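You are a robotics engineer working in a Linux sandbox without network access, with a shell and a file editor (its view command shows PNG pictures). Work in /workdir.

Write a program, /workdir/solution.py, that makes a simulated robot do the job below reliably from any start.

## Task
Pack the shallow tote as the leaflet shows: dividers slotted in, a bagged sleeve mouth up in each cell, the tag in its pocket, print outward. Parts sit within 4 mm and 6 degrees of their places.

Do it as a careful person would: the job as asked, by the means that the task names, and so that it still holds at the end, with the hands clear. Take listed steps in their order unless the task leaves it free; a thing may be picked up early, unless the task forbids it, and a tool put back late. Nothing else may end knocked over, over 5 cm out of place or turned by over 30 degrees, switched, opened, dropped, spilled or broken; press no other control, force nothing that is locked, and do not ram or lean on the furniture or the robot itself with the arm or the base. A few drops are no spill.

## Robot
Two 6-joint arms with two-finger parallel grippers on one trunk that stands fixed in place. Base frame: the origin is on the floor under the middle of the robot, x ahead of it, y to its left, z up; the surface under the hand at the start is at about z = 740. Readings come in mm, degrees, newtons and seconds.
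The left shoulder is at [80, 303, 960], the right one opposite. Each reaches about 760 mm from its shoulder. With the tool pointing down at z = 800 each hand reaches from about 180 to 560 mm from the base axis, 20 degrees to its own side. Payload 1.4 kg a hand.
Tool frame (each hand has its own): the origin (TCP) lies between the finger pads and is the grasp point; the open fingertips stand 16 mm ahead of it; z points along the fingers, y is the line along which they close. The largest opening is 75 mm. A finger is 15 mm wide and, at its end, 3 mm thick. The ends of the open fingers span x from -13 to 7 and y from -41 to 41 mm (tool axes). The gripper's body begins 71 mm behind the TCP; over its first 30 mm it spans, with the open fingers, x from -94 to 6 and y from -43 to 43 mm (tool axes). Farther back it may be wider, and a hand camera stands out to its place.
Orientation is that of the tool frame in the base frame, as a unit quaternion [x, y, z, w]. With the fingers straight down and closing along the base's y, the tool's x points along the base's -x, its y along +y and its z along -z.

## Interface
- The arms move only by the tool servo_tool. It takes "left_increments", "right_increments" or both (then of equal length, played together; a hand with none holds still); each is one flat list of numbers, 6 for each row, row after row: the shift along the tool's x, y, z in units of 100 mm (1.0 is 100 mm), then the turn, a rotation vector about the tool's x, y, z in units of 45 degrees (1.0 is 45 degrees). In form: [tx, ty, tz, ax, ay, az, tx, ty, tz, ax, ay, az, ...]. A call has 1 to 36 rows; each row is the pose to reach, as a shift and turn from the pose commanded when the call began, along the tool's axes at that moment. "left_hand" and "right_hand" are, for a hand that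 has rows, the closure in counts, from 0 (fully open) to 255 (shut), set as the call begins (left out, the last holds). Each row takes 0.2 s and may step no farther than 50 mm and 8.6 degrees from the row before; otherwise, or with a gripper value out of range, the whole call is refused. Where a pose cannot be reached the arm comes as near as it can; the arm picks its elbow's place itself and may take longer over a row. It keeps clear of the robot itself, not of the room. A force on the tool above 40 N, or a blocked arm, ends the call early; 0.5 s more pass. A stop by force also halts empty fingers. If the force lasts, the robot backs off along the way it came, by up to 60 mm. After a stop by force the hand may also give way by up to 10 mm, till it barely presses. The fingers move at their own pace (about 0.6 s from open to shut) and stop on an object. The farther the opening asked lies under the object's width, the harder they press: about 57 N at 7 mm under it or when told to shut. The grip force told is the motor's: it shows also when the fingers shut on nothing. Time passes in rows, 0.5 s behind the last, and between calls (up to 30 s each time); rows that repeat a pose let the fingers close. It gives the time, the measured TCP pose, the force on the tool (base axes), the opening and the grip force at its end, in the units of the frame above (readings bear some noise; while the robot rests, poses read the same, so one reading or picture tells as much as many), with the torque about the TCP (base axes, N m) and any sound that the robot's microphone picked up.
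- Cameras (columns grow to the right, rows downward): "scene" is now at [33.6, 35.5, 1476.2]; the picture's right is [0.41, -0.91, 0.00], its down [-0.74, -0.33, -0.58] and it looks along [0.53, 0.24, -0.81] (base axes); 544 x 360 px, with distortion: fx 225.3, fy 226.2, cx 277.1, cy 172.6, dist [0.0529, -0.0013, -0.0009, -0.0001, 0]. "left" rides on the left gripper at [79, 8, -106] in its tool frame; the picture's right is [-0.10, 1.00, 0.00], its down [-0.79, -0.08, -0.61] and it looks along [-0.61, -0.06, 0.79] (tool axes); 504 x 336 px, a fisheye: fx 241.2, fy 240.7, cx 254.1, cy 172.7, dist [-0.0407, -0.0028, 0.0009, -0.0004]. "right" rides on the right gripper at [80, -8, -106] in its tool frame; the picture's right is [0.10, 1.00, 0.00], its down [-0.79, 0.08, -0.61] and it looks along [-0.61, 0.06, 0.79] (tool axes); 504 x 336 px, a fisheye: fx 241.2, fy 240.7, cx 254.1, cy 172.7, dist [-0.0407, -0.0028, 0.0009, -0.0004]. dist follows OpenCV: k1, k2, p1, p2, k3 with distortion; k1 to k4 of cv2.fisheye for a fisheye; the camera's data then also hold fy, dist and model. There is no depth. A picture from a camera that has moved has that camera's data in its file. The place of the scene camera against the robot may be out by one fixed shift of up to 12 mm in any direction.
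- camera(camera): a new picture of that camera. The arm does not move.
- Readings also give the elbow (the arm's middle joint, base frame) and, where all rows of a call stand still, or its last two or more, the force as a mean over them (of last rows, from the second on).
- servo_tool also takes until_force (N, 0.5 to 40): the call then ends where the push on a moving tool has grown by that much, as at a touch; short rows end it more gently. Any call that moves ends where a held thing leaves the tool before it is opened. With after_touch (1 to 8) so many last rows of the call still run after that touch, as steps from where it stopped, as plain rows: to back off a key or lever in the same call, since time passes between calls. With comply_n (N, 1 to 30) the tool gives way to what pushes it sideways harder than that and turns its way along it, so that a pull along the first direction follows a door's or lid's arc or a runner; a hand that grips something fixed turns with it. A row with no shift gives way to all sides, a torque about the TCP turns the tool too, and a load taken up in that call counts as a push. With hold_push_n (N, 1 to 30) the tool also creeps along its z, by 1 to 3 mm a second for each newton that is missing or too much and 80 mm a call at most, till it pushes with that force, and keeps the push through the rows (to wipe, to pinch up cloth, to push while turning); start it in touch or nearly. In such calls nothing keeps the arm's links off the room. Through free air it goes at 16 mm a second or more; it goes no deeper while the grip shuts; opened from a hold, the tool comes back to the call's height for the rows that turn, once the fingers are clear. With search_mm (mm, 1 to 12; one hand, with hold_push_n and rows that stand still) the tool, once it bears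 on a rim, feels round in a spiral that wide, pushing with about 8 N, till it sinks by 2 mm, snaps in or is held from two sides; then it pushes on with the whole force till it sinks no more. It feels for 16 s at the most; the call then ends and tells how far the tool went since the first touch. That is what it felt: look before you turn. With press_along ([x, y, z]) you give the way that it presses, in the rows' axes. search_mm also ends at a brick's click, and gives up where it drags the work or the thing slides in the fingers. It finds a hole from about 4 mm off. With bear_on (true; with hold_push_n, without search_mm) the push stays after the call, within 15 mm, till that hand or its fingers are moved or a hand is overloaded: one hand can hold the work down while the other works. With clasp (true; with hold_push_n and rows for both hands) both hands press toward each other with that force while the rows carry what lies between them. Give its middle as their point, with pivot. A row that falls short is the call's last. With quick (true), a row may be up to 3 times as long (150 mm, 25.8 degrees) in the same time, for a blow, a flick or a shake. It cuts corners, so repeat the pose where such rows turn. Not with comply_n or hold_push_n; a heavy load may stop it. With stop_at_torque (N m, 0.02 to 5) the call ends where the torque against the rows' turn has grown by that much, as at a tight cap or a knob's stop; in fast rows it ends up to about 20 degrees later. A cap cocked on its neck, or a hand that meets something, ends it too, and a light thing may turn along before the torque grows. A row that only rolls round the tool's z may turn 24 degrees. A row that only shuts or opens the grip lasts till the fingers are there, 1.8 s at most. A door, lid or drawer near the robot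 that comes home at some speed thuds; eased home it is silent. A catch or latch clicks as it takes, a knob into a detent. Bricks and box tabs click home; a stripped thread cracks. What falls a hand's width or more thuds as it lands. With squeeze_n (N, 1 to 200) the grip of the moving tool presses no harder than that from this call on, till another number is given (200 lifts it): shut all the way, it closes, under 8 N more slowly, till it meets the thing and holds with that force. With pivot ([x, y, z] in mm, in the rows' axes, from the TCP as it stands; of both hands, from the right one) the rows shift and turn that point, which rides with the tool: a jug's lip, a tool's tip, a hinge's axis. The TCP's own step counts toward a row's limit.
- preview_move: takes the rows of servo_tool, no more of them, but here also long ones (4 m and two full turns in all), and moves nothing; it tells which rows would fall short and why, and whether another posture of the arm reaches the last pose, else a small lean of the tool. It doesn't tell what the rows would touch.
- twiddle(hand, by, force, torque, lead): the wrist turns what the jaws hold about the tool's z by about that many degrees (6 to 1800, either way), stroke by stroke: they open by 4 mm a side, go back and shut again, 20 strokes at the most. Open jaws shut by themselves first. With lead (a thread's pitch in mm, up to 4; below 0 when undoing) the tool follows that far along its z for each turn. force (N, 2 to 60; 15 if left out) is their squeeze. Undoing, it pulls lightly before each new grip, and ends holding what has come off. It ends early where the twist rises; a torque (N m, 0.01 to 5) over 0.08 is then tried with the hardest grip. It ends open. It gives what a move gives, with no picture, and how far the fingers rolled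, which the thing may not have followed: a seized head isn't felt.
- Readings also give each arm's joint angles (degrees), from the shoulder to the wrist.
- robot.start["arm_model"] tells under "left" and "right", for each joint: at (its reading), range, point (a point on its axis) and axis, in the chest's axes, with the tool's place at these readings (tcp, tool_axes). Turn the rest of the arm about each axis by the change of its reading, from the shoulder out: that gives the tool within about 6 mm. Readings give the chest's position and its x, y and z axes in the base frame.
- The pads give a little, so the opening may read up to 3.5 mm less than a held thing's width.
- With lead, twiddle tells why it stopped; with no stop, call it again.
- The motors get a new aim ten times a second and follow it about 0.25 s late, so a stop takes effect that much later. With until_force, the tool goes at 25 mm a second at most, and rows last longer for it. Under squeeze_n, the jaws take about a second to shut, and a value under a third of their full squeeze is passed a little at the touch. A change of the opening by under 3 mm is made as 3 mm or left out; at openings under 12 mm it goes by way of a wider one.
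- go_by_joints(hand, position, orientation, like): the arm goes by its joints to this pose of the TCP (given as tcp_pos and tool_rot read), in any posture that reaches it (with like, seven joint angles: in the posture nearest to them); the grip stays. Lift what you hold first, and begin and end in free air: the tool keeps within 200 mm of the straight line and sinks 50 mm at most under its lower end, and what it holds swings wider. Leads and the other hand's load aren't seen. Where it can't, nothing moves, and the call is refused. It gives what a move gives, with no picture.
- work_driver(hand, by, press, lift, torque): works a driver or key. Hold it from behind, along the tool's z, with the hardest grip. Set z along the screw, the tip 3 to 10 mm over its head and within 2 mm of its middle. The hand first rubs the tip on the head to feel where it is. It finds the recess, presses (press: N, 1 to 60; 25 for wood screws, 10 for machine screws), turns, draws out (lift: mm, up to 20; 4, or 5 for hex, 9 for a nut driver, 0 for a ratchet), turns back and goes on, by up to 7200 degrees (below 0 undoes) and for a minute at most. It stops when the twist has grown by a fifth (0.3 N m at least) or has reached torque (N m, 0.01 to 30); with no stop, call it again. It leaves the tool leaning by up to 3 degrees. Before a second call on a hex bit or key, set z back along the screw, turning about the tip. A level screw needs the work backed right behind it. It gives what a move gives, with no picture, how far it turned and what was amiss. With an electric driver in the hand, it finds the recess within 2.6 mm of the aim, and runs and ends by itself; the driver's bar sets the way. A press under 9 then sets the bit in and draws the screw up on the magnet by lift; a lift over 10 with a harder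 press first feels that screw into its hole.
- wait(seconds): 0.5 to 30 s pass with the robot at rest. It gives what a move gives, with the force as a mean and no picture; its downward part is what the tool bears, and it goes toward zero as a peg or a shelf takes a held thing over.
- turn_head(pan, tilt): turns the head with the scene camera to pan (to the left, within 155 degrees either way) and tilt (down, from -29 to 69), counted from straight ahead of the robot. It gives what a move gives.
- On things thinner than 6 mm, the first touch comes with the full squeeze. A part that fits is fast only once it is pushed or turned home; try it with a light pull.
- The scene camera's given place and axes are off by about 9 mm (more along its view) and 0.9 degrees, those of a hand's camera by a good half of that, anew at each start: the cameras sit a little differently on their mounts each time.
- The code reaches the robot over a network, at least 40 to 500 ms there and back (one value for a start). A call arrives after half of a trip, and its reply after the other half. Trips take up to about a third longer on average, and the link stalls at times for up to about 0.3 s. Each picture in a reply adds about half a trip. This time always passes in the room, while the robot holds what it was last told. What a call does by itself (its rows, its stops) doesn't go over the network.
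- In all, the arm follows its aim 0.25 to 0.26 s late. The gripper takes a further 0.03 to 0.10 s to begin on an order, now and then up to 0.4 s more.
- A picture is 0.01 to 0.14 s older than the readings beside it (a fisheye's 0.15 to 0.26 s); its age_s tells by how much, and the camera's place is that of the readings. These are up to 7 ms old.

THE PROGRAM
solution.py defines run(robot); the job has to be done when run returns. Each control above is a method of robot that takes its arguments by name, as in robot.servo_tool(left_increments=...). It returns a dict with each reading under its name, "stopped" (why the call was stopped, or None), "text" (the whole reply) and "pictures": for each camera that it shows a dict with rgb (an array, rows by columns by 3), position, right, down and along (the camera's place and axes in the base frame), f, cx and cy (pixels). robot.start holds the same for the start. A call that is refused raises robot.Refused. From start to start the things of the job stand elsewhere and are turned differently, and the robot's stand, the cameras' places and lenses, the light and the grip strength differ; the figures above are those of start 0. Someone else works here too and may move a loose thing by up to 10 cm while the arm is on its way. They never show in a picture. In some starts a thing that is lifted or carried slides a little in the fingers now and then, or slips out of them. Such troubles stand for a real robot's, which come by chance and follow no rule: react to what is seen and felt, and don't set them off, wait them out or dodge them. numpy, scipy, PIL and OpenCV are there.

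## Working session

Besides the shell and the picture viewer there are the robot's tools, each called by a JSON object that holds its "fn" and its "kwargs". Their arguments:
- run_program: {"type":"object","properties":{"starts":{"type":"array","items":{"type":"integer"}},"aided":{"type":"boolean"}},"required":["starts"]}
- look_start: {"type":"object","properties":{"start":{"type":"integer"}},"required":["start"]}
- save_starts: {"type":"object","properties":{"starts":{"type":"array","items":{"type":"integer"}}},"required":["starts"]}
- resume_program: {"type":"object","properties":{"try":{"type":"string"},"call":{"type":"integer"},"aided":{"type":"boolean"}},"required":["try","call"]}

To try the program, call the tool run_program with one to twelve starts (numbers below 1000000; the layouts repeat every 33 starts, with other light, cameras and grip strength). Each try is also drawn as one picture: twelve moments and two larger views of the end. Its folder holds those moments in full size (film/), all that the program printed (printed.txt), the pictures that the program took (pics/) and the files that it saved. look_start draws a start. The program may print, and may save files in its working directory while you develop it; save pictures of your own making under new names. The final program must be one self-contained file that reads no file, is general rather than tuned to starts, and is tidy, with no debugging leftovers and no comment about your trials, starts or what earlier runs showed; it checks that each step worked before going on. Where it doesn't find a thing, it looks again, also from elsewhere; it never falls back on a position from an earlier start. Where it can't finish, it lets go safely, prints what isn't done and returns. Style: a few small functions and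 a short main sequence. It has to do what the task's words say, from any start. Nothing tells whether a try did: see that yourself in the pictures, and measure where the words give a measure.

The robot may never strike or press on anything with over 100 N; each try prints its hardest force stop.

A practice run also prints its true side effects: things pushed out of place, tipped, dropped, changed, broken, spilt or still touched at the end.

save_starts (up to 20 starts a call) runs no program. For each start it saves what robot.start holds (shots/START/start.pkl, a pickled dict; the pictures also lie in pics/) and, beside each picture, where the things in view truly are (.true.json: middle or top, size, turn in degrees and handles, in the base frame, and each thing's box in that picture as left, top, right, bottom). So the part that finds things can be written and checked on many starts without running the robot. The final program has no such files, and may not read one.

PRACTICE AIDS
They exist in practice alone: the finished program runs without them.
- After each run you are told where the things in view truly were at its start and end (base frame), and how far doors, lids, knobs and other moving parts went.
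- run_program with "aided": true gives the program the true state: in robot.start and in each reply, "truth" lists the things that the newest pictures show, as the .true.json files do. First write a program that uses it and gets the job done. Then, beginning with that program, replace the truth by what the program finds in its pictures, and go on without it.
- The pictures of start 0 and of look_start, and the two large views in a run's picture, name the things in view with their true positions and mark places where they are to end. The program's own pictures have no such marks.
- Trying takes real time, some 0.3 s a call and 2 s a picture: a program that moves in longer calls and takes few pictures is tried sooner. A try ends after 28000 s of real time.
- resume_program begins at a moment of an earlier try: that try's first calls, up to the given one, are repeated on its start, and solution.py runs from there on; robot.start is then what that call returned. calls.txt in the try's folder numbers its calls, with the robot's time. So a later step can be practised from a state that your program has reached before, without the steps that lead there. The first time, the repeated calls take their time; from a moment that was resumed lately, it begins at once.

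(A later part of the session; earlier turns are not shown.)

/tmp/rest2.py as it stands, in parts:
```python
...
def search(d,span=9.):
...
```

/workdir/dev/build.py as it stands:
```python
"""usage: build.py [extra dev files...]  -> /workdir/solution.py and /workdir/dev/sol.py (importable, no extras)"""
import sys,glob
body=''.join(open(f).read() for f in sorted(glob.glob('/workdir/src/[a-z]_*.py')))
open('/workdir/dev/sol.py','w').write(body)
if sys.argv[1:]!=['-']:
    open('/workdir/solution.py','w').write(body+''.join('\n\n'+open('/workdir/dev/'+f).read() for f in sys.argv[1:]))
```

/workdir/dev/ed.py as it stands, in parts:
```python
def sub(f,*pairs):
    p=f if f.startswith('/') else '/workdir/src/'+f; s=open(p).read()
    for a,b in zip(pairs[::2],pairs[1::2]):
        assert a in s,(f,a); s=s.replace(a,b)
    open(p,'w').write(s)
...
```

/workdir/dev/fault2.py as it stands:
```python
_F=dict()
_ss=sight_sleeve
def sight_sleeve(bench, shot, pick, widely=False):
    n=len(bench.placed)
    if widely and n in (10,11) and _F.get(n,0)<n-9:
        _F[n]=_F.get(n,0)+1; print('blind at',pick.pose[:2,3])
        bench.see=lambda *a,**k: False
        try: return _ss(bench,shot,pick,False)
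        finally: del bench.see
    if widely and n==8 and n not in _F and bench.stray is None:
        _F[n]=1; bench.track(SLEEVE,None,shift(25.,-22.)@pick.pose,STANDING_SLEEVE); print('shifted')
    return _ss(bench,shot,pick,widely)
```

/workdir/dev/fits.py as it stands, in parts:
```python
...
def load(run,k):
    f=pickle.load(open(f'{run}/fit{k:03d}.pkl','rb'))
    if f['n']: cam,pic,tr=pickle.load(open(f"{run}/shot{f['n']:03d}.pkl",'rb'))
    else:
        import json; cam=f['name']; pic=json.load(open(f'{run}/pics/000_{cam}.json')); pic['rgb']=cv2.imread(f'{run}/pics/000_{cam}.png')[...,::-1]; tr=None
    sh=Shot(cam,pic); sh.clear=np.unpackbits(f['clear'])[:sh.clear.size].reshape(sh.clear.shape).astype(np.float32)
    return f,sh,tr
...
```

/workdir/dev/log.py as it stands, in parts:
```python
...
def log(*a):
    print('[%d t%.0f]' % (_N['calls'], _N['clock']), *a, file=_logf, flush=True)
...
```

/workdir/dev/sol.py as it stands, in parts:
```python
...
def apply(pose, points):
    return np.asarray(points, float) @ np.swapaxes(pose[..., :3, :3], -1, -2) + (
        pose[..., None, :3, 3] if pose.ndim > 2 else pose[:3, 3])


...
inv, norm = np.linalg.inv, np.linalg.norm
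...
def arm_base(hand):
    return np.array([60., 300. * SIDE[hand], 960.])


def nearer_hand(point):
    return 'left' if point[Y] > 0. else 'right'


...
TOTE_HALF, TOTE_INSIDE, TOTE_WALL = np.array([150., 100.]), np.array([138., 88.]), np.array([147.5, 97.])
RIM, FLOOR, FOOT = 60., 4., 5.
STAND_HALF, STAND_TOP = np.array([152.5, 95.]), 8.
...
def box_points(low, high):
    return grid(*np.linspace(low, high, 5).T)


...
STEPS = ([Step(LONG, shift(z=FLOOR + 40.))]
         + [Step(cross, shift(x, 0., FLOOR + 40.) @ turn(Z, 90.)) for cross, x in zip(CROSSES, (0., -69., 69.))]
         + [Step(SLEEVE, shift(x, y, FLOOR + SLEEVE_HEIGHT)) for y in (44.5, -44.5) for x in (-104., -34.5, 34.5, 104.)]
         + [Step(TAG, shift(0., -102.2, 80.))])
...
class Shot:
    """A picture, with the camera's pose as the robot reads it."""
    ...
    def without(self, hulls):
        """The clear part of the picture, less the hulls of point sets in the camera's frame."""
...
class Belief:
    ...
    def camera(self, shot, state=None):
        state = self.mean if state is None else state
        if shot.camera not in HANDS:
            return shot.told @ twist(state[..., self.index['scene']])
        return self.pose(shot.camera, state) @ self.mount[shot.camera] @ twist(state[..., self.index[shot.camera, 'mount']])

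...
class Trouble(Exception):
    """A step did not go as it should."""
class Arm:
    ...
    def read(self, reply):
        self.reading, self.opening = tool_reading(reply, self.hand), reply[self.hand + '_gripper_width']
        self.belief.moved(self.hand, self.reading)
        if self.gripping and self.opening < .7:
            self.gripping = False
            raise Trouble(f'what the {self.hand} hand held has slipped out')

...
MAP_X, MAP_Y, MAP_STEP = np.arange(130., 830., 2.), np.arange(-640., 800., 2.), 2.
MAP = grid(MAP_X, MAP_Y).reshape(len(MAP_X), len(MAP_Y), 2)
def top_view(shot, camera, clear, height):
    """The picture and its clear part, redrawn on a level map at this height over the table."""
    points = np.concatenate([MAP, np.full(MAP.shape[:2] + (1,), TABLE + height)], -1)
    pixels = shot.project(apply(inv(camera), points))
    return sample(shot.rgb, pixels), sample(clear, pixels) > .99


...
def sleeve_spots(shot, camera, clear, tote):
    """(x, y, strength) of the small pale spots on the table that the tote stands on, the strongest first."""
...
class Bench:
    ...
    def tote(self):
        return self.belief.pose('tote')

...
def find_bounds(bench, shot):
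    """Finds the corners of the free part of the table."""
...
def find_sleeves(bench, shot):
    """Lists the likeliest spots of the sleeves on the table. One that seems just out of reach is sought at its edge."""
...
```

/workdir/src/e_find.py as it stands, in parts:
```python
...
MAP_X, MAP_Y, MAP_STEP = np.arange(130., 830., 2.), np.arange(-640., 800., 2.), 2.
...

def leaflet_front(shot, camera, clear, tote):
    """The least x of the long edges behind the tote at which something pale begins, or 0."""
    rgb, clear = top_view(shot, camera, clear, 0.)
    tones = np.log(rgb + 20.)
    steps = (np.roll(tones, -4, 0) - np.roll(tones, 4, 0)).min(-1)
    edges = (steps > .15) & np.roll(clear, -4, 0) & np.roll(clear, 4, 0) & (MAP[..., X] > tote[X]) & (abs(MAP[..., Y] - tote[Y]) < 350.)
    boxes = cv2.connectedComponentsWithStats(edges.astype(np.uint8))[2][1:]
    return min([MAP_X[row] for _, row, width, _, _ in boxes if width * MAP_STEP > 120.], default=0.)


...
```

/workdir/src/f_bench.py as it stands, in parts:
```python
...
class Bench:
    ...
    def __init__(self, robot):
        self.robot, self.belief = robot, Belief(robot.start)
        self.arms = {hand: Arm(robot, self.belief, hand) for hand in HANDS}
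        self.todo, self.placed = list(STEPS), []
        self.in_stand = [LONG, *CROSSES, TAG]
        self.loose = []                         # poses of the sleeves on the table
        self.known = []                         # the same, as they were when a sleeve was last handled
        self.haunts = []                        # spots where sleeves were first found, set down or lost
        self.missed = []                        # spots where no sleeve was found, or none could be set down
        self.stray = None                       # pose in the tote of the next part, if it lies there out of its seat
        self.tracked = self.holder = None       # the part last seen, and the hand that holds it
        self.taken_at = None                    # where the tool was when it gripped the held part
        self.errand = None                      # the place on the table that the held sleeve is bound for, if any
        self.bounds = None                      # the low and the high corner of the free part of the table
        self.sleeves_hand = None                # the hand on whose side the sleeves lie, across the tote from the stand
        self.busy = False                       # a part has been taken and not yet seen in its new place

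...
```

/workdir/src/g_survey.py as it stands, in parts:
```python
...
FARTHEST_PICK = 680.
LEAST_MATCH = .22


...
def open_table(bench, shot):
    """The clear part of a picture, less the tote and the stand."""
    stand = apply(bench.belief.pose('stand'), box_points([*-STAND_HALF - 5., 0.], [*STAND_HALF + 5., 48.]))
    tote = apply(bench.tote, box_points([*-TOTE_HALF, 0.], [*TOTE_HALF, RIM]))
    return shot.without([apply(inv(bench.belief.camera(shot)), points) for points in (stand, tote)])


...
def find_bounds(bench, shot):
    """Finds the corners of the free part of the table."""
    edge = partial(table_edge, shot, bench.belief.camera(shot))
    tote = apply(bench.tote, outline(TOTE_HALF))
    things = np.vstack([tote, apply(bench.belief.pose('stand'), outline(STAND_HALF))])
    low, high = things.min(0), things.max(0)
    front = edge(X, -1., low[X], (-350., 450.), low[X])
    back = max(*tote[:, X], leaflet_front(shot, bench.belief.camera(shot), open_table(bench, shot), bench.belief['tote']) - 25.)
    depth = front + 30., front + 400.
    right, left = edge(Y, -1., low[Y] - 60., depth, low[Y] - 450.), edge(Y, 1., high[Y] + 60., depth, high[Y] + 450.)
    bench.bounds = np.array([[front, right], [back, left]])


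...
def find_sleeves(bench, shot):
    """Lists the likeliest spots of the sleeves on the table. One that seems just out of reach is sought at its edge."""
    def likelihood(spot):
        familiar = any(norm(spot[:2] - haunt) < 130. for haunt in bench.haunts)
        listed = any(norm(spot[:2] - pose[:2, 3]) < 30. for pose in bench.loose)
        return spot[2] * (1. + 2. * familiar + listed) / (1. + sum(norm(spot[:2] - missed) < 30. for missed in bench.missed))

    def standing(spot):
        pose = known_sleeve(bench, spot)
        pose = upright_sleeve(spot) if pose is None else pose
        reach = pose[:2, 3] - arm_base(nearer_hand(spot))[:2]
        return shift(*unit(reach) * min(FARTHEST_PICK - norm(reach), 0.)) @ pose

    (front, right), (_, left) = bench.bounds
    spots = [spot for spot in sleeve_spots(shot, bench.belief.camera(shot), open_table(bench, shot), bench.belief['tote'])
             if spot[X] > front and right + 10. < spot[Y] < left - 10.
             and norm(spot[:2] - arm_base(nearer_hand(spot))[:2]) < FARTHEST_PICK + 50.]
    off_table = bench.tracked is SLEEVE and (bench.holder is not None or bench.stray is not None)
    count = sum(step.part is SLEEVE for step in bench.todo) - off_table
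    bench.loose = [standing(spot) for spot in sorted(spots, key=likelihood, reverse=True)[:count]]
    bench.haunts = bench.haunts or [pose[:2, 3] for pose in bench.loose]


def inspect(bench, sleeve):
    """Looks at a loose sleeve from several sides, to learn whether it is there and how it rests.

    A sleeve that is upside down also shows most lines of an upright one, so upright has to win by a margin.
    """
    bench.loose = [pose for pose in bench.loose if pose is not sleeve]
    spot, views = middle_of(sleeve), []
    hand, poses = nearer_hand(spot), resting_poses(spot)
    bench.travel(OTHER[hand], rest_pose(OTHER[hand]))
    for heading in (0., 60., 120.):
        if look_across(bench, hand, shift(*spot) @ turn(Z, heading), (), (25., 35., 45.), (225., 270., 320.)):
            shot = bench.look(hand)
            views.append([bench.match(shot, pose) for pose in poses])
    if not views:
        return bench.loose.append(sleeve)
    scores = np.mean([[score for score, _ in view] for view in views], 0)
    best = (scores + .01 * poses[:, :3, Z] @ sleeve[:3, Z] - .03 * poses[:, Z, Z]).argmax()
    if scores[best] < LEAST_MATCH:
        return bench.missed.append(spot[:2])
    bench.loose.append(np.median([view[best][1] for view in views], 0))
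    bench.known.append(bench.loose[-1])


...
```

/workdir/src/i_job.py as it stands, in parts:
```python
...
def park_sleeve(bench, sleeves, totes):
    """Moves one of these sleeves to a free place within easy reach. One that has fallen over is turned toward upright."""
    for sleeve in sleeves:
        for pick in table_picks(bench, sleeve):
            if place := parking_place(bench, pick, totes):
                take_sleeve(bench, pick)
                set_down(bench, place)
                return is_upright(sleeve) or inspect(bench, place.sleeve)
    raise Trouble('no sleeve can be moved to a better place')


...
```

{"fn": "run_program", "kwargs": {"starts": [129,55,44,60], "aided": true}}

```text
start 129: the program ran to its end; ended at 638 s after 364 calls; force stops 0; side effects: none; picture: runs/037_start129/film.png
truly, at the start (base frame, mm): shallow blue tote middle [449.0, 134.0, 770.0], turned -55.0 degrees; long divider middle [425.0, -129.0, 768.0], turned 3.0 degrees; cross divider middle [478.0, -174.0, 768.0], turned 3.0 degrees; cross divider middle [480.0, -222.0, 768.0], turned 3.0 degrees; cross divider middle [483.0, -270.0, 768.0], turned 3.0 degrees; green tote tag middle [316.0, -243.0, 783.0], turned -87.0 degrees; small bagged sleeve middle [601.0, 596.0, 755.0], turned -27.0 degrees; small bagged sleeve middle [370.0, 532.0, 755.0], turned 156.0 degrees; small bagged sleeve middle [341.0, 638.0, 755.0], turned 48.0 degrees; small bagged sleeve middle [385.0, 393.0, 755.0], turned 103.0 degrees; small bagged sleeve middle [468.0, 499.0, 755.0], turned 107.0 degrees; small bagged sleeve middle [273.0, 409.0, 755.0], turned 68.0 degrees; small bagged sleeve middle [633.0, 405.0, 755.0], turned 150.0 degrees; small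 bagged sleeve middle [536.0, 397.0, 755.0], turned -69.0 degrees; divider stand middle [427.0, -201.0, 753.0], turned -87.0 degrees; yellow grease tin middle [365.0, -695.0, 755.0], turned -100.0 degrees
truly, at the end (base frame, mm): shallow blue tote middle [425.0, 104.0, 770.0], turned -69.0 degrees; long divider middle [429.0, 106.0, 764.0], turned 111.0 degrees; cross divider middle [429.0, 106.0, 764.0], turned 21.0 degrees; cross divider middle [405.0, 170.0, 764.0], turned 21.0 degrees; cross divider middle [454.0, 41.0, 764.0], turned 21.0 degrees; green tote tag middle [333.0, 70.0, 785.0], turned -69.0 degrees; small bagged sleeve middle [398.0, 58.0, 759.0], turned -141.0 degrees; small bagged sleeve middle [506.0, 26.0, 759.0], turned 71.0 degrees; small bagged sleeve middle [483.0, 90.0, 759.0], turned -82.0 degrees; small bagged sleeve middle [349.0, 187.0, 759.0], turned 18.0 degrees; small bagged sleeve middle [457.0, 153.0, 759.0], turned -8.0 degrees; small bagged sleeve middle [374.0, 123.0, 759.0], turned -47.0 degrees; small bagged sleeve middle [423.0, -6.0, 759.0], turned 50.0 degrees; small bagged sleeve middle [434.0, 219.0, 759.0], turned -138.0 degrees; yellow grease tin middle [365.0, -695.0, 755.0], turned -100.0 degrees; blue bearing box middle [320.0, -790.0, 751.0], turned -84.0 degrees
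shifted
t334 wide search
blind at [610 578]
t386 step 10 take_sleeve a sleeve is not where it was
Setback: a sleeve is not where it was.
t393 inspect: no views
t401 wide search
t401 step 10 take_sleeve a sleeve is not where it was
Setback: a sleeve is not where it was.
t421 inspect 3 views: up 0.46 inv 0.32 lying 0.27 (rev 0.24) -> (array([592, 592, 755]), 0) truth [601.0, 596.0, 755.0] 0
blind at [646 392]
t472 step 11 take_sleeve a sleeve is not where it was
Setback: a sleeve is not where it was.
t495 inspect 3 views: up 0.46 inv 0.32 lying 0.26 (rev 0.25) -> (array([624, 403, 755]), 0) truth [633.0, 405.0, 755.0] 0
blind at [623.5 403]
t500 step 11 take_sleeve a sleeve is not where it was
Setback: a sleeve is not where it was.
t522 inspect 3 views: up 0.48 inv 0.33 lying 0.26 (rev 0.24) -> (array([624, 402, 755]), 0) truth [633.0, 405.0, 755.0] 0
errors 0.6 0.6 1.0 0.5 1.1 1.1 0.9 2.3 1.0 1.5 1.7 2.2 1.2
calls 364 shots 146 clock 638.2 real 618

start 55: the program ran to its end; ended at 775 s after 430 calls; force stops 0; side effects: none; picture: runs/037_start55/film.png
truly, at the start (base frame, mm): shallow blue tote middle [545.0, 109.0, 770.0], turned -85.0 degrees; long divider middle [492.0, -175.0, 768.0], turned 27.0 degrees; cross divider middle [558.0, -195.0, 768.0], turned 27.0 degrees; cross divider middle [580.0, -238.0, 768.0], turned 27.0 degrees; cross divider middle [601.0, -280.0, 768.0], turned 27.0 degrees; green tote tag middle [437.0, -322.0, 783.0], turned -63.0 degrees; small bagged sleeve middle [655.0, 414.0, 755.0], turned 56.0 degrees; small bagged sleeve middle [429.0, 332.0, 755.0], turned -107.0 degrees; small bagged sleeve middle [298.0, 366.0, 755.0], turned -44.0 degrees; small bagged sleeve middle [717.0, 287.0, 755.0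], turned -19.0 degrees; small bagged sleeve middle [633.0, 528.0, 755.0], turned -44.0 degrees; small bagged sleeve middle [343.0, 491.0, 755.0], turned 135.0 degrees; small bagged sleeve middle [362.0, 166.0, 755.0], turned 47.0 degrees; small bagged sleeve middle [338.0, 279.0, 755.0], turned -15.0 degrees; divider stand middle [522.0, -240.0, 753.0], turned -63.0 degrees; yellow grease tin middle [415.0, -745.0, 755.0], turned -100.0 degrees
truly, at the end (base frame, mm): shallow blue tote middle [459.0, 70.0, 770.0], turned -68.0 degrees; long divider middle [463.0, 72.0, 764.0], turned 112.0 degrees; cross divider middle [464.0, 72.0, 764.0], turned 22.0 degrees; cross divider middle [438.0, 136.0, 764.0], turned 22.0 degrees; cross divider middle [489.0, 8.0, 764.0], turned 22.0 degrees; green tote tag middle [369.0, 34.0, 785.0], turned -68.0 degrees; small bagged sleeve middle [435.0, 23.0, 759.0], turned -41.0 degrees; small bagged sleeve middle [493.0, 121.0, 759.0], turned 171.0 degrees; small bagged sleeve middle [384.0, 152.0, 759.0], turned -156.0 degrees; small bagged sleeve middle [410.0, 86.0, 759.0], turned -102.0 degrees; small bagged sleeve middle [462.0, -41.0, 759.0], turned -155.0 degrees; small bagged sleeve middle [517.0, 58.0, 759.0], turned 23.0 degrees; small bagged sleeve middle [467.0, 184.0, 759.0], turned 145.0 degrees; small bagged sleeve middle [543.0, -7.0, 759.0], turned -37.0 degrees; yellow grease tin middle [415.0, -745.0, 755.0], turned -100.0 degrees; blue bearing box middle [370.0, -840.0, 751.0], turned -84.0 degrees
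shifted
blind at [630 532]
t465 step 10 take_sleeve a sleeve is not where it was
Setback: a sleeve is not where it was.
t485 inspect 3 views: up 0.44 inv 0.32 lying 0.26 (rev 0.19) -> (array([613, 540, 755]), 0) truth [633.0, 528.0, 755.0] 0
blind at [613 539.5]
t541 step 11 take_sleeve a sleeve is not where it was
Setback: a sleeve is not where it was.
t548 inspect: no views
blind at [734.35 212.55]
t557 step 11 take_sleeve a sleeve is not where it was
Setback: a sleeve is not where it was.
t579 inspect 3 views: up 0.42 inv 0.32 lying 0.27 (rev 0.19) -> (array([612, 542, 755]), 0) truth [633.0, 528.0, 755.0] 0
errors 0.6 1.4 1.3 0.7 2.1 2.1 1.8 1.3 1.7 1.7 0.6 1.7 1.3
calls 430 shots 160 clock 774.9 real 741

start 44: the program ran to its end; ended at 555 s after 347 calls; force stops 0; side effects: none; picture: runs/037_start44/film.png
truly, at the start (base frame, mm): shallow blue tote middle [451.0, 150.0, 770.0], turned -90.0 degrees; long divider middle [450.0, -134.0, 768.0], turned 18.0 degrees; cross divider middle [513.0, -164.0, 768.0], turned 18.0 degrees; cross divider middle [528.0, -210.0, 768.0], turned 18.0 degrees; cross divider middle [543.0, -255.0, 768.0], turned 18.0 degrees; green tote tag middle [375.0, -272.0, 783.0], turned -72.0 degrees; small bagged sleeve middle [646.0, 301.0, 755.0], turned -137.0 degrees; small bagged sleeve middle [476.0, 402.0, 755.0], turned -163.0 degrees; small bagged sleeve middle [632.0, 519.0, 755.0], turned -45.0 degrees; small bagged sleeve middle [281.0, 186.0, 755.0], turned -91.0 degrees; small bagged sleeve middle [369.0, 356.0, 755.0], turned -107.0 degrees; small bagged sleeve middle [323.0, 583.0, 755.0], turned -82.0 degrees; small bagged sleeve middle [608.0, 149.0, 755.0], turned 10.0 degrees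; small bagged sleeve middle [495.0, 497.0, 755.0], turned 149.0 degrees; divider stand middle [471.0, -203.0, 753.0], turned -72.0 degrees; yellow grease tin middle [365.0, -695.0, 755.0], turned -100.0 degrees
truly, at the end (base frame, mm): shallow blue tote middle [425.0, 85.0, 770.0], turned -76.0 degrees; long divider middle [428.0, 87.0, 764.0], turned 104.0 degrees; cross divider middle [428.0, 86.0, 764.0], turned 14.0 degrees; cross divider middle [411.0, 153.0, 764.0], turned 14.0 degrees; cross divider middle [446.0, 19.0, 764.0], turned 14.0 degrees; green tote tag middle [375.0, -272.0, 783.0], turned -72.0 degrees; small bagged sleeve middle [395.0, 42.0, 759.0], turned 133.0 degrees; small bagged sleeve middle [463.0, 132.0, 759.0], turned 106.0 degrees; small bagged sleeve middle [376.0, 110.0, 759.0], turned -165.0 degrees; small bagged sleeve middle [360.0, 176.0, 759.0], turned -75.0 degrees; small bagged sleeve middle [496.0, -2.0, 759.0], turned 177.0 degrees; small bagged sleeve middle [480.0, 64.0, 759.0], turned 142.0 degrees; small bagged sleeve middle [608.0, 149.0, 755.0], turned 10.0 degrees; small bagged sleeve middle [446.0, 199.0, 759.0], turned 59.0 degrees; yellow grease tin middle [365.0, -695.0, 755.0], turned -100.0 degrees; blue bearing box middle [320.0, -790.0, 751.0], turned -84.0 degrees
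shifted
blind at [650 310]
t418 step 10 take_sleeve a sleeve is not where it was
Setback: a sleeve is not where it was.
t438 inspect 3 views: up 0.46 inv 0.30 lying 0.33 (rev 0.23) -> (array([646, 312, 755]), 0) truth [646.0, 301.0, 755.0] 0
blind at [622 160]
t485 step 11 take_sleeve a sleeve is not where it was
Setback: a sleeve is not where it was.
t508 inspect 3 views: up 0.49 inv 0.33 lying 0.26 (rev 0.22) -> (array([612, 158, 755]), 0) truth [608.0, 149.0, 755.0] 0
blind at [611.5 158.5]
t512 step 11 take_sleeve a sleeve is not where it was
Setback: a sleeve is not where it was.
t532 inspect 3 views: up 0.19 inv 0.13 lying 0.25 (rev 0.21) -> (array([696, 240, 764]), 90) truth [608.0, 149.0, 755.0] 0
Setback: no sleeve can be moved to a better place.
Setback: no sleeve can be moved to a better place.
Setback: no sleeve can be moved to a better place.
Setback: no sleeve can be moved to a better place.
Setback: no sleeve can be moved to a better place.
Setback: no sleeve can be moved to a better place.
Setback: no sleeve can be moved to a better place.
Setback: no sleeve can be moved to a better place.
Setback: no sleeve can be moved to a better place.
Setback: no sleeve can be moved to a better place.
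Stopped: there were too many setbacks in one step.
Not in place: sleeve, tag
errors 1.4 0.9 1.2 0.4 1.6 1.9 0.8 2.5 0.6 1.9 1.0 69.5 336.3
calls 347 shots 138 clock 554.3 real 567

start 60: the program ran to its end; ended at 783 s after 470 calls; force stops 0; side effects: none; picture: runs/037_start60/film.png
truly, at the start (base frame, mm): shallow blue tote middle [496.0, 30.0, 770.0], turned 117.0 degrees; long divider middle [483.0, -218.0, 768.0], turned -5.0 degrees; cross divider middle [528.0, -270.0, 768.0], turned -5.0 degrees; cross divider middle [524.0, -318.0, 768.0], turned -5.0 degrees; cross divider middle [519.0, -366.0, 768.0], turned -5.0 degrees; green tote tag middle [358.0, -314.0, 783.0], turned -95.0 degrees; small bagged sleeve middle [484.0, 588.0, 755.0], turned -108.0 degrees; small bagged sleeve middle [440.0, 387.0, 755.0], turned 162.0 degrees; small bagged sleeve middle [504.0, 298.0, 755.0], turned -9.0 degrees; small bagged sleeve middle [316.0, 411.0, 755.0], turned -19.0 degrees; small bagged sleeve middle [714.0, 460.0, 755.0], turned 37.0 degrees; small bagged sleeve middle [629.0, 398.0, 755.0], turned 140.0 degrees; small bagged sleeve middle [631.0, 277.0, 755.0], turned 166.0 degrees; small bagged sleeve middle [390.0, 520.0, 755.0], turned -149.0 degrees; divider stand middle [474.0, -289.0, 753.0], turned -95.0 degrees
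truly, at the end (base frame, mm): shallow blue tote middle [481.0, 41.0, 770.0], turned 40.0 degrees; long divider middle [478.0, 43.0, 764.0], turned 40.0 degrees; cross divider middle [479.0, 43.0, 764.0], turned -50.0 degrees; cross divider middle [426.0, -2.0, 764.0], turned -50.0 degrees; cross divider middle [531.0, 88.0, 764.0], turned -50.0 degrees; green tote tag middle [545.0, -34.0, 785.0], turned 41.0 degrees; small bagged sleeve middle [372.0, 9.0, 759.0], turned 67.0 degrees; small bagged sleeve middle [530.0, 145.0, 759.0], turned 7.0 degrees; small bagged sleeve middle [424.0, 54.0, 759.0], turned -134.0 degrees; small bagged sleeve middle [429.0, -58.0, 759.0], turned 171.0 degrees; small bagged sleeve middle [482.0, -13.0, 759.0], turned -88.0 degrees; small bagged sleeve middle [536.0, 32.0, 759.0], turned 0.0 degrees; small bagged sleeve middle [587.0, 76.0, 759.0], turned 41.0 degrees; small bagged sleeve middle [478.0, 100.0, 759.0], turned 41.0 degrees; yellow grease tin middle [415.0, -795.0, 755.0], turned -100.0 degrees
shifted
blind at [638 402]
t419 step 10 take_sleeve a sleeve is not where it was
Setback: a sleeve is not where it was.
t441 inspect 3 views: up 0.45 inv 0.33 lying 0.27 (rev 0.21) -> (array([634, 398, 755]), 0) truth [629.0, 398.0, 755.0] 0
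blind at [642 280]
t488 step 11 take_sleeve a sleeve is not where it was
Setback: a sleeve is not where it was.
t510 inspect 3 views: up 0.44 inv 0.31 lying 0.27 (rev 0.22) -> (array([637, 277, 755]), 0) truth [631.0, 277.0, 755.0] 0
blind at [637 277]
t514 step 11 take_sleeve a sleeve is not where it was
Setback: a sleeve is not where it was.
t535 inspect 3 views: up 0.43 inv 0.32 lying 0.26 (rev 0.22) -> (array([637, 278, 755]), 0) truth [631.0, 277.0, 755.0] 0
errors 1.1 1.2 1.8 0.5 3.0 2.1 1.8 0.5 2.0 1.6 2.5 0.9 0.9
calls 470 shots 179 clock 782.5 real 783
```

```bash
cd /workdir; grep -h "inspect [0-9] views" runs/0[23]*/log.txt | grep -v "755.0\] 0$" | sed 's/.*inspect //' | cut -c1-130 | head -50; python dev/build.py -; cat > /tmp/g.py <<'E'
import sys,pickle,glob,re; sys.path.insert(0,'dev')
from sol import *
np.set_printoptions(precision=0, suppress=True, linewidth=200)
def boxes(shot,camera,clear,tote):
    rgb, clear = top_view(shot, camera, clear, 0.)
    tones = np.log(rgb + 20.)
    steps = (np.roll(tones, -4, 0) - np.roll(tones, 4, 0)).min(-1)
    edges = (steps > .15) & np.roll(clear, -4, 0) & np.roll(clear, 4, 0) & (MAP[..., X] > tote[X]) & (abs(MAP[..., Y] - tote[Y]) < 350.)
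    b = cv2.connectedComponentsWithStats(edges.astype(np.uint8))[2][1:]
    return [(int(MAP_X[r]),int(MAP_Y[c]),int(MAP_Y[c+w-1])) for c,r,w,h,_ in b if w*2>120]
seen=set()
for lg in sorted(glob.glob('runs/03[0267]*/log.txt')):
    d=lg[:-7]; L=open(lg).read().split('\n'); fs=[]
    for i,l in enumerate(L):
        if '== survey' in l:
            q=[re.search(r'f(\d+) s stand ok',m) for m in L[i+1:i+7]]; q=[x for x in q if x]
            if q: fs.append(int(q[0].group(1)))
    s=int(d.split('start')[1][:-1])
    if s in seen: continue
    seen.add(s)
    for fn in sorted({fs[0],fs[-1]}):
        try: f=pickle.load(open(d+'fit%03d.pkl'%fn,'rb')); cam,pic,tr=pickle.load(open(d+'shot%03d.pkl'%f['n'],'rb'))
        except FileNotFoundError: continue
        if not tr: continue
        shot=Shot(cam,pic); shot.clear=np.unpackbits(f['clear'])[:shot.clear.size].reshape(shot.clear.shape).astype(np.float32)
        T=f['tote']; S=f['camera']@f['pose']
        clear=shot.without([apply(inv(f['camera']),p) for p in (apply(T,box_points([*-TOTE_HALF,0.],[*TOTE_HALF,RIM])),apply(S,box_points([*-STAND_HALF-5,0.],[*STAND_HALF+5,48.])))])
        sp=sleeve_spots(shot,f['camera'],clear,np.r_[T[:2,3],0]); ts=np.array([t['centre'][:2] for t in tr if 'sleeve' in t['name']])
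        sp=[p for p in sp if norm(p[:2]-arm_base(nearer_hand(p))[:2])<730 and p[0]>260 and -450<p[1]<700]
        real=[p for p in sp if norm(ts-p[:2],axis=1).min()<40]; fake=[p for p in sp if norm(ts-p[:2],axis=1).min()>=40 and p[2]>1.2]
        print(s,boxes(shot,f['camera'],clear,T[:2,3]),'real min %.1f'%min([p[2] for p in real]+[99]),'far',[tuple(p[:2].astype(int).tolist()) for p in real if p[0]>680],'fake',[(int(p[0]),int(p[1]),round(float(p[2]),1)) for p in fake[:5]])
E
python /tmp/g.py
```

```text
3 views: up 0.24 inv 0.21 lying 0.43 (rev 0.37) -> (array([414, 280, 764]), 90) truth [412.0, 281.0, 764.0] 90
3 views: up 0.24 inv 0.22 lying 0.43 (rev 0.39) -> (array([390, 468, 764]), 90) truth [387.0, 471.0, 764.0] 90
3 views: up 0.25 inv 0.21 lying 0.43 (rev 0.36) -> (array([395, 280, 764]), 90) truth [396.0, 281.0, 764.0] 90
3 views: up 0.24 inv 0.19 lying 0.43 (rev 0.37) -> (array([480, 529, 764]), 90) truth [475.0, 533.0, 764.0] 90
3 views: up 0.28 inv 0.22 lying 0.47 (rev 0.43) -> (array([416, 308, 764]), 90) truth [416.0, 309.0, 764.0] 90
3 views: up 0.44 inv 0.56 lying 0.31 (rev 0.29) -> (array([440, 372, 755]), 180) truth [441.0, 367.0, 755.0] 180
3 views: up 0.23 inv 0.23 lying 0.52 (rev 0.43) -> (array([413, 174, 764]), 90) truth [412.0, 174.0, 764.0] 90
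3 views: up 0.26 inv 0.23 lying 0.45 (rev 0.43) -> (array([448, 374, 764]), 90) truth [448.0, 369.0, 764.0] 90
3 views: up 0.48 inv 0.56 lying 0.29 (rev 0.28) -> (array([427, 344, 755]), 180) truth [428.0, 348.0, 755.0] 180
3 views: up 0.27 inv 0.22 lying 0.47 (rev 0.43) -> (array([398, 433, 764]), 90) truth [400.0, 432.0, 764.0] 90
3 views: up 0.32 inv 0.23 lying 0.45 (rev 0.39) -> (array([425, 342, 764]), 90) truth [425.0, 344.0, 764.0] 90
3 views: up 0.24 inv 0.23 lying 0.45 (rev 0.39) -> (array([413, 432, 764]), 90) truth [415.0, 433.0, 764.0] 90
3 views: up 0.31 inv 0.23 lying 0.46 (rev 0.44) -> (array([393, 314, 764]), 90) truth [393.0, 317.0, 764.0] 90
3 views: up 0.33 inv 0.24 lying 0.47 (rev 0.43) -> (array([396, 310, 764]), 90) truth [395.0, 314.0, 764.0] 90
3 views: up 0.31 inv 0.23 lying 0.44 (rev 0.43) -> (array([393, 329, 764]), 90) truth [392.0, 331.0, 764.0] 90
3 views: up 0.32 inv 0.24 lying 0.49 (rev 0.44) -> (array([384, 324, 764]), 90) truth [384.0, 328.0, 764.0] 90
3 views: up 0.32 inv 0.23 lying 0.43 (rev 0.40) -> (array([394, 327, 764]), 90) truth [393.0, 331.0, 764.0] 90
3 views: up 0.25 inv 0.23 lying 0.42 (rev 0.35) -> (array([472, 416, 764]), 90) truth [476.0, 408.0, 764.0] 90
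3 views: up 0.20 inv 0.20 lying 0.45 (rev 0.43) -> (array([430, 260, 764]), 90) truth [431.0, 256.0, 764.0] 90
3 views: up 0.43 inv 0.57 lying 0.27 (rev 0.24) -> (array([350, 182, 755]), 180) truth [347.0, 184.0, 755.0] 180
3 views: up 0.26 inv 0.22 lying 0.48 (rev 0.45) -> (array([348, -170, 764]), 90) truth [344.0, -169.0, 764.0] 90
3 views: up 0.26 inv 0.23 lying 0.40 (rev 0.30) -> (array([350, 186, 764]), 90) truth [348.0, 189.0, 764.0] 90
3 views: up 0.24 inv 0.20 lying 0.43 (rev 0.42) -> (array([342, 186, 764]), 90) truth [339.0, 188.0, 764.0] 90
3 views: up 0.24 inv 0.20 lying 0.41 (rev 0.35) -> (array([346, 184, 764]), 90) truth [343.0, 185.0, 764.0] 90
3 views: up 0.30 inv 0.22 lying 0.42 (rev 0.38) -> (array([474, 346, 764]), 90) truth [474.0, 350.0, 764.0] 90
3 views: up 0.44 inv 0.53 lying 0.27 (rev 0.25) -> (array([310, 605, 755]), 180) truth [312.0, 599.0, 755.0] 180
3 views: up 0.26 inv 0.22 lying 0.42 (rev 0.42) -> (array([319, 606, 764]), 90) truth [323.0, 602.0, 764.0] 90
3 views: up 0.27 inv 0.23 lying 0.44 (rev 0.38) -> (array([328, 588, 764]), 90) truth [332.0, 585.0, 764.0] 90
3 views: up 0.27 inv 0.19 lying 0.36 (rev 0.35) -> (array([345, 573, 764]), 90) truth [348.0, 569.0, 764.0] 90
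3 views: up 0.27 inv 0.23 lying 0.42 (rev 0.37) -> (array([348, 578, 764]), 90) truth [352.0, 576.0, 764.0] 90
3 views: up 0.26 inv 0.20 lying 0.38 (rev 0.37) -> (array([362, 577, 764]), 90) truth [365.0, 574.0, 764.0] 90
3 views: up 0.46 inv 0.54 lying 0.27 (rev 0.26) -> (array([471, 316, 755]), 180) truth [474.0, 312.0, 755.0] 180
3 views: up 0.46 inv 0.49 lying 0.26 (rev 0.23) -> (array([472, 196, 755]), 180) truth [474.0, 194.0, 755.0] 180
3 views: up 0.44 inv 0.44 lying 0.25 (rev 0.22) -> (array([520, 338, 755]), 0) truth [527.0, 334.0, 755.0] 180
3 views: up 0.44 inv 0.41 lying 0.26 (rev 0.24) -> (array([518, 184, 755]), 0) truth [524.0, 179.0, 755.0] 180
3 views: up 0.25 inv 0.20 lying 0.40 (rev 0.38) -> (array([479, 418, 764]), 90) truth [479.0, 409.0, 764.0] 90
3 views: up 0.24 inv 0.22 lying 0.42 (rev 0.39) -> (array([326, 600, 764]), 90) truth [333.0, 593.0, 764.0] 90
3 views: up 0.50 inv 0.56 lying 0.29 (rev 0.29) -> (array([430, 336, 755]), 180) truth [431.0, 339.0, 755.0] 180
3 views: up 0.28 inv 0.22 lying 0.45 (rev 0.41) -> (array([408, 436, 764]), 90) truth [409.0, 437.0, 764.0] 90
3 views: up 0.32 inv 0.24 lying 0.43 (rev 0.37) -> (array([430, 271, 764]), 90) truth [431.0, 277.0, 764.0] 90
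3 views: up 0.33 inv 0.24 lying 0.45 (rev 0.44) -> (array([436, 269, 764]), 90) truth [435.0, 271.0, 764.0] 90
3 views: up 0.25 inv 0.23 lying 0.45 (rev 0.38) -> (array([424, 429, 764]), 90) truth [425.0, 421.0, 764.0] 90
3 views: up 0.27 inv 0.21 lying 0.51 (rev 0.44) -> (array([412, -220, 764]), 90) truth [409.0, -216.0, 764.0] 90
3 views: up 0.26 inv 0.21 lying 0.40 (rev 0.36) -> (array([438, 416, 764]), 90) truth [441.0, 409.0, 764.0] 90
3 views: up 0.22 inv 0.17 lying 0.35 (rev 0.28) -> (array([586, 338, 764]), 90) truth [585.0, 348.0, 764.0] 90
3 views: up 0.29 inv 0.21 lying 0.50 (rev 0.38) -> (array([434, 167, 764]), 90) truth [434.0, 166.0, 764.0] 90
3 views: up 0.29 inv 0.26 lying 0.41 (rev 0.36) -> (array([471, 343, 764]), 90) truth [475.0, 336.0, 764.0] 90
3 views: up 0.28 inv 0.24 lying 0.41 (rev 0.39) -> (array([535, 360, 764]), 90) truth [540.0, 351.0, 764.0] 90
3 views: up 0.48 inv 0.57 lying 0.28 (rev 0.23) -> (array([370, 200, 755]), 180) truth [377.0, 203.0, 755.0] 180
102 [(666, -106, 336)] real min 5.6 far [] fake [(714, 282, 2.8), (678, -88, 2.2), (696, 136, 2.0)]
102 [(666, -104, 334)] real min 6.1 far [] fake [(714, 278, 2.9), (678, -92, 2.5), (696, 132, 2.1)]
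110 [(662, -126, 292)] real min 6.0 far [] fake [(694, 238, 3.2), (316, -440, 1.9), (684, 92, 1.7), (772, 268, 1.7)]
110 [(668, -108, 274)] real min 6.1 far [] fake [(700, 236, 3.2), (320, -442, 2.1), (776, 264, 2.1), (690, 88, 1.9)]
111 [(642, 192, 414), (768, 258, 382)] real min 5.6 far [] fake [(662, 418, 2.6), (736, 466, 2.1), (752, 382, 1.6), (660, 280, 1.5), (690, 222, 1.3)]
111 [(638, 30, 454)] real min 99.0 far [] fake [(662, 428, 2.5), (738, 476, 2.2), (654, 60, 2.1), (302, -444, 1.4), (656, 288, 1.4)]
112 [(714, 118, 244), (728, -214, 58)] real min 5.8 far [] fake [(278, -336, 4.4), (760, -178, 3.4), (294, 630, 3.1), (740, 202, 3.1), (288, 236, 2.6)]
112 [(710, -208, 254)] real min 99.0 far [] fake [(278, -332, 3.8), (736, 210, 3.2), (758, -170, 3.1), (290, 636, 3.0), (282, -416, 2.2)]
113 [(710, -146, 312)] real min 5.9 far [(690, 404)] fake [(270, -334, 4.6), (290, 640, 3.2), (724, -112, 3.1), (742, 266, 3.0), (272, -420, 2.4)]
113 [(710, -176, 288)] real min 6.1 far [(704, 384)] fake [(270, -342, 4.5), (310, 624, 3.8), (752, 246, 3.0), (730, -130, 3.0), (272, -428, 2.3)]
114 [(602, -282, 222)] real min 6.2 far [] fake [(738, -244, 3.0), (630, 170, 2.6), (716, 108, 2.5), (706, 198, 2.0), (622, 26, 1.8)]
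114 [(616, -254, 260)] real min 4.4 far [] fake [(754, -222, 3.1), (716, 220, 2.1), (638, 188, 2.1), (632, 44, 1.8), (724, 130, 1.7)]
115 [(720, 72, 260), (746, -200, -68)] real min 6.0 far [] fake [(762, -162, 3.5), (286, 656, 2.9), (748, 218, 2.4), (266, -50, 1.7), (270, 322, 1.4)]
115 [(720, 60, 246), (750, -212, -80)] real min 5.6 far [] fake [(286, 634, 3.4), (768, -174, 3.3), (264, -352, 2.6), (748, 204, 2.2), (272, 308, 1.8)]
116 [(644, -106, 376)] real min 6.2 far [] fake [(666, 296, 2.5), (742, 334, 2.3), (760, 244, 2.0), (690, -72, 1.7), (708, 94, 1.2)]
116 [(666, -120, 352)] real min 5.9 far [] fake [(688, 284, 3.2), (762, 318, 2.1), (702, -88, 2.0), (780, 228, 1.4), (690, 132, 1.3)]
117 [(668, -14, 234)] real min 5.5 far [] fake [(704, 188, 3.0), (782, 212, 2.2), (686, 38, 1.8), (670, -182, 1.5), (716, -18, 1.4)]
117 [(682, -28, 218)] real min 5.8 far [] fake [(722, 176, 3.0), (700, 26, 1.9), (682, -196, 1.8)]
55 [(712, -172, -38), (728, -32, 248)] real min 5.0 far [(718, 298)] fake [(758, 214, 2.8), (274, 302, 2.8), (262, 512, 2.7), (730, -162, 2.7), (268, -276, 2.6)]
55 [(712, -182, 244)] real min 99.0 far [] fake [(754, 208, 3.0), (728, -168, 2.8), (268, -284, 2.5), (270, 186, 2.2), (270, 328, 1.9)]
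119 [(710, -216, 244)] real min 5.3 far [] fake [(266, -370, 5.8), (292, 574, 3.7), (734, 198, 3.4), (762, -178, 3.1), (282, 508, 2.0)]
119 [(702, -210, 252)] real min 5.1 far [] fake [(266, -370, 5.6), (282, 578, 3.5), (728, 204, 3.4), (758, -172, 3.1), (272, 510, 2.0)]
120 [(674, -194, 276)] real min 5.6 far [] fake [(698, 218, 2.7), (448, 644, 2.2), (704, -152, 2.0), (696, 72, 1.5), (774, 248, 1.4)]
120 [(668, -192, 280)] real min 6.8 far [] fake [(690, 220, 3.3), (704, -150, 2.0), (694, 74, 1.5)]
121 [(706, -184, 234)] real min 4.6 far [(718, 292)] fake [(276, 302, 3.1), (756, 206, 3.0), (722, -168, 2.8), (262, -272, 2.3), (268, 530, 2.2)]
121 [(712, -176, 248)] real min 99.0 far [] fake [(754, 212, 3.0), (728, -164, 2.7), (268, -350, 2.3), (270, -278, 1.8), (740, 60, 1.4)]
122 [(622, -34, 444)] real min 5.7 far [] fake [(674, 364, 2.6), (750, 404, 1.9), (758, 316, 1.8), (640, -4, 1.7)]
122 [(616, -48, 430)] real min 8.2 far [] fake [(672, 352, 2.5), (756, 304, 2.2), (748, 392, 1.9), (634, -14, 1.7), (654, 212, 1.3)]
126 [(688, -46, 138), (724, -316, -98)] real min 5.3 far [(730, 446)] fake [(306, 668, 3.6), (712, 98, 3.1), (284, -326, 2.9), (288, 598, 2.5), (770, -272, 2.2)]
126 [(696, -288, 40)] real min 99.0 far [] fake [(300, 684, 3.9), (722, 120, 3.7), (276, -310, 2.9), (282, 614, 2.6), (760, -258, 2.2)]
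127 [(672, 146, 322), (694, -148, 46)] real min 5.7 far [] fake [(694, 260, 3.3), (718, -112, 2.2), (770, 292, 1.6)]
127 [(666, -174, 308)] real min 99.0 far [] fake [(688, 246, 3.3), (704, -128, 2.5), (766, 278, 1.6), (692, 96, 1.4), (780, 186, 1.4)]
129 [(716, 24, 468)] real min 4.7 far [] fake [(736, 46, 4.0), (746, 422, 2.7)]
129 [(682, 34, 466)] real min 4.5 far [] fake [(702, 56, 3.9), (720, 436, 2.6)]
44 [(656, -122, 300)] real min 4.9 far [] fake [(686, 240, 3.0), (776, 182, 2.3), (764, 272, 2.2), (312, -440, 2.1), (676, 92, 1.8)]
44 [(666, -132, 292)] real min 7.1 far [] fake [(698, 234, 3.1), (776, 266, 2.4), (318, -440, 2.0), (688, 88, 1.8)]
60 [(676, -310, 152)] real min 4.9 far [(730, 462)] fake [(702, 108, 3.5), (298, 682, 3.5), (752, -260, 2.1), (266, -386, 2.1), (270, -310, 2.0)]
60 [(698, -304, 38)] real min 99.0 far [] fake [(302, 684, 3.4), (712, 112, 3.0), (292, -10, 2.4), (760, -258, 2.3), (274, -384, 2.1)]
```

```bash
cd /workdir; python - <<'E'
import sys; sys.path.insert(0,'dev')
from ed import *
sub('e_find.py','''def leaflet_front(shot, camera, clear, tote):
    """The least x of the long edges behind the tote at which something pale begins, or 0."""''',
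'''def leaflet_edges(shot, camera, clear, tote):
    """(x, least y, greatest y) of the long edges behind the tote at which something pale begins."""''',
"""    return min([MAP_X[row] for _, row, width, _, _ in boxes if width * MAP_STEP > 120.], default=0.)
""","""    return [(MAP_X[row], MAP_Y[column], MAP_Y[column + width - 1]) for column, row, width, _, _ in boxes if width * MAP_STEP > 120.]
""")
sub('g_survey.py',"""    back = max(*tote[:, X], leaflet_front(shot, bench.belief.camera(shot), open_table(bench, shot), bench.belief['tote']) - 25.)
""","""    leaflet = leaflet_edges(shot, bench.belief.camera(shot), open_table(bench, shot), bench.belief['tote'])
    back = max(*tote[:, X], min(leaflet, default=[0.])[X] - 25.)
""",
"""        return spot[2] * (1. + 2. * familiar + listed) / (1. + sum(norm(spot[:2] - missed) < 30. for missed in bench.missed))
""","""        on_leaflet = any(spot[X] > x - 8. and low - 15. < spot[Y] < high + 15. for x, low, high in leaflet)
        misses = sum(norm(spot[:2] - missed) < 30. for missed in bench.missed)
        return spot[2] * (1. + 2. * familiar + listed) / (1. + misses + 5. * on_leaflet)
""",
"""    spots = [spot for spot in sleeve_spots(shot, bench.belief.camera(shot), open_table(bench, shot), bench.belief['tote'])
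             if spot[X] > front and right + 10. < spot[Y] < left - 10.
""","""    view = shot, bench.belief.camera(shot), open_table(bench, shot), bench.belief['tote']
    leaflet = leaflet_edges(*view)
    spots = [spot for spot in sleeve_spots(*view) if spot[X] > front and right + 10. < spot[Y] < left - 10.
""",
"LEAST_MATCH = .22\n","LEAST_MATCH, LEAST_MEAN_MATCH = .22, .29\n",
"if scores[best] < LEAST_MATCH:","if scores[best] < LEAST_MEAN_MATCH:")
sub('i_job.py',"""    raise Trouble('no sleeve can be moved to a better place')""","""    bench.missed += [sleeve[:2, 3] for sleeve in sleeves]
    raise Trouble('no sleeve can be moved to a better place')""")
sub('f_bench.py',"# spots where no sleeve was found, or none could be set down","# spots where no sleeve could be found, taken or set down")
E
grep -h "inspect [0-9] views" runs/0[23]*/log.txt | sed 's/.*views: up//' | awk '{m=$1; if($3>m)m=$3; if($5>m)m=$5; print m, $0}' | sort -n | head -12 | cut -c1-140; python dev/build.py log.py fault2.py; cat dev/t_survey.py | head -40
```

```text
0.25  0.19 inv 0.13 lying 0.25 (rev 0.21) -> (array([696, 240, 764]), 90) truth [608.0, 149.0, 755.0] 0
0.35  0.22 inv 0.17 lying 0.35 (rev 0.28) -> (array([586, 338, 764]), 90) truth [585.0, 348.0, 764.0] 90
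0.36  0.27 inv 0.19 lying 0.36 (rev 0.35) -> (array([345, 573, 764]), 90) truth [348.0, 569.0, 764.0] 90
0.36  0.36 inv 0.22 lying 0.24 (rev 0.17) -> (array([566, 304, 755]), 0) truth [576.0, 294.0, 755.0] 0
0.37  0.37 inv 0.28 lying 0.26 (rev 0.20) -> (array([598, 525, 755]), 0) truth [614.0, 511.0, 755.0] 0
0.38  0.26 inv 0.20 lying 0.38 (rev 0.37) -> (array([362, 577, 764]), 90) truth [365.0, 574.0, 764.0] 90
0.40  0.25 inv 0.20 lying 0.40 (rev 0.38) -> (array([479, 418, 764]), 90) truth [479.0, 409.0, 764.0] 90
0.40  0.26 inv 0.21 lying 0.40 (rev 0.36) -> (array([438, 416, 764]), 90) truth [441.0, 409.0, 764.0] 90
0.40  0.26 inv 0.23 lying 0.40 (rev 0.30) -> (array([350, 186, 764]), 90) truth [348.0, 189.0, 764.0] 90
0.40  0.40 inv 0.30 lying 0.24 (rev 0.19) -> (array([505, 441, 755]), 0) truth [515.0, 447.0, 755.0] 0
0.41  0.24 inv 0.20 lying 0.41 (rev 0.35) -> (array([346, 184, 764]), 90) truth [343.0, 185.0, 764.0] 90
0.41  0.28 inv 0.24 lying 0.41 (rev 0.39) -> (array([535, 360, 764]), 90) truth [540.0, 351.0, 764.0] 90
def run(robot):
    belief = Belief(robot.start)
    arms = {h: Arm(robot, belief, h) for h in HANDS}
    for h in HANDS:
        sh = Shot(h, robot.start['pictures'][h]); belief.observe(sh, h, finger_model(arms[h].opening), sh.clear, .5)
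        arms[h].rest()
    robot.turn_head(pan=8, tilt=56)
    robot.camera(camera='scene')
    for az in (-25, 10):
        arms['left'].travel(from_polar('left', [az, 300, 1010, 0, 0, 12])); robot.camera(camera='left')
    arms['right'].travel(from_polar('right', [10, 300, 1000, 0, 0, 8])); robot.camera(camera='right')
```

```bash
cd /workdir; cat > dev/t_list.py <<'E'
import sys,pickle,glob,re; sys.path.insert(0,'dev')
from sol import *
np.set_printoptions(precision=0, suppress=True, linewidth=200)
class Bel:
    def __init__(s,f): s.f=f
    def camera(s,shot): return s.f['camera']
    def pose(s,n): return s.f['camera']@s.f['pose']
    def __getitem__(s,k): return np.r_[s.f['tote'][:2,3],0]
class B: pass
seen=set(); n=0; lay=set(); marg=[]
for lg in sorted(glob.glob('runs/0[23]*/log.txt'))[::-1]:
    d=lg[:-7]; L=open(lg).read().split('\n'); s=int(d.split('start')[1][:-1])
    q=[re.search(r'f(\d+) s stand ok',m) for m in L[:12]]; q=[x for x in q if x]
    if s in seen or not q: continue
    try: f=pickle.load(open(d+'fit%03d.pkl'%int(q[0].group(1)),'rb')); cam,pic,tr=pickle.load(open(d+'shot%03d.pkl'%f['n'],'rb'))
    except FileNotFoundError: continue
    seen.add(s); lay.add(s%33)
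    from data import L as LL
    ts=np.array(LL[s%33]['sleeves'])[:,:2]
    shot=Shot(cam,pic); shot.clear=np.unpackbits(f['clear'])[:shot.clear.size].reshape(shot.clear.shape).astype(np.float32)
    b=B(); b.belief=Bel(f); b.tote=f['tote']; b.loose=[];b.known=[];b.haunts=[];b.missed=[];b.tracked=None;b.todo=list(STEPS)
    find_bounds(b,shot); find_sleeves(b,shot); got=np.array(b.loose)[:,:2,3]
    e=norm(ts[:,None]-got,axis=-1).min(1); n+=1; marg.append(e.max())
    if e.max()>40: print(s,'missing',ts[e>40],'listed',got[norm(ts[:,None]-got,axis=-1).min(0)>40])
print(n,len(lay),np.percentile(marg,[50,90,100]))
E
python dev/t_list.py
```

```text
54 missing [[623. 516.]] listed [[638. 556.]]
61 30 [16. 27. 43.]
```

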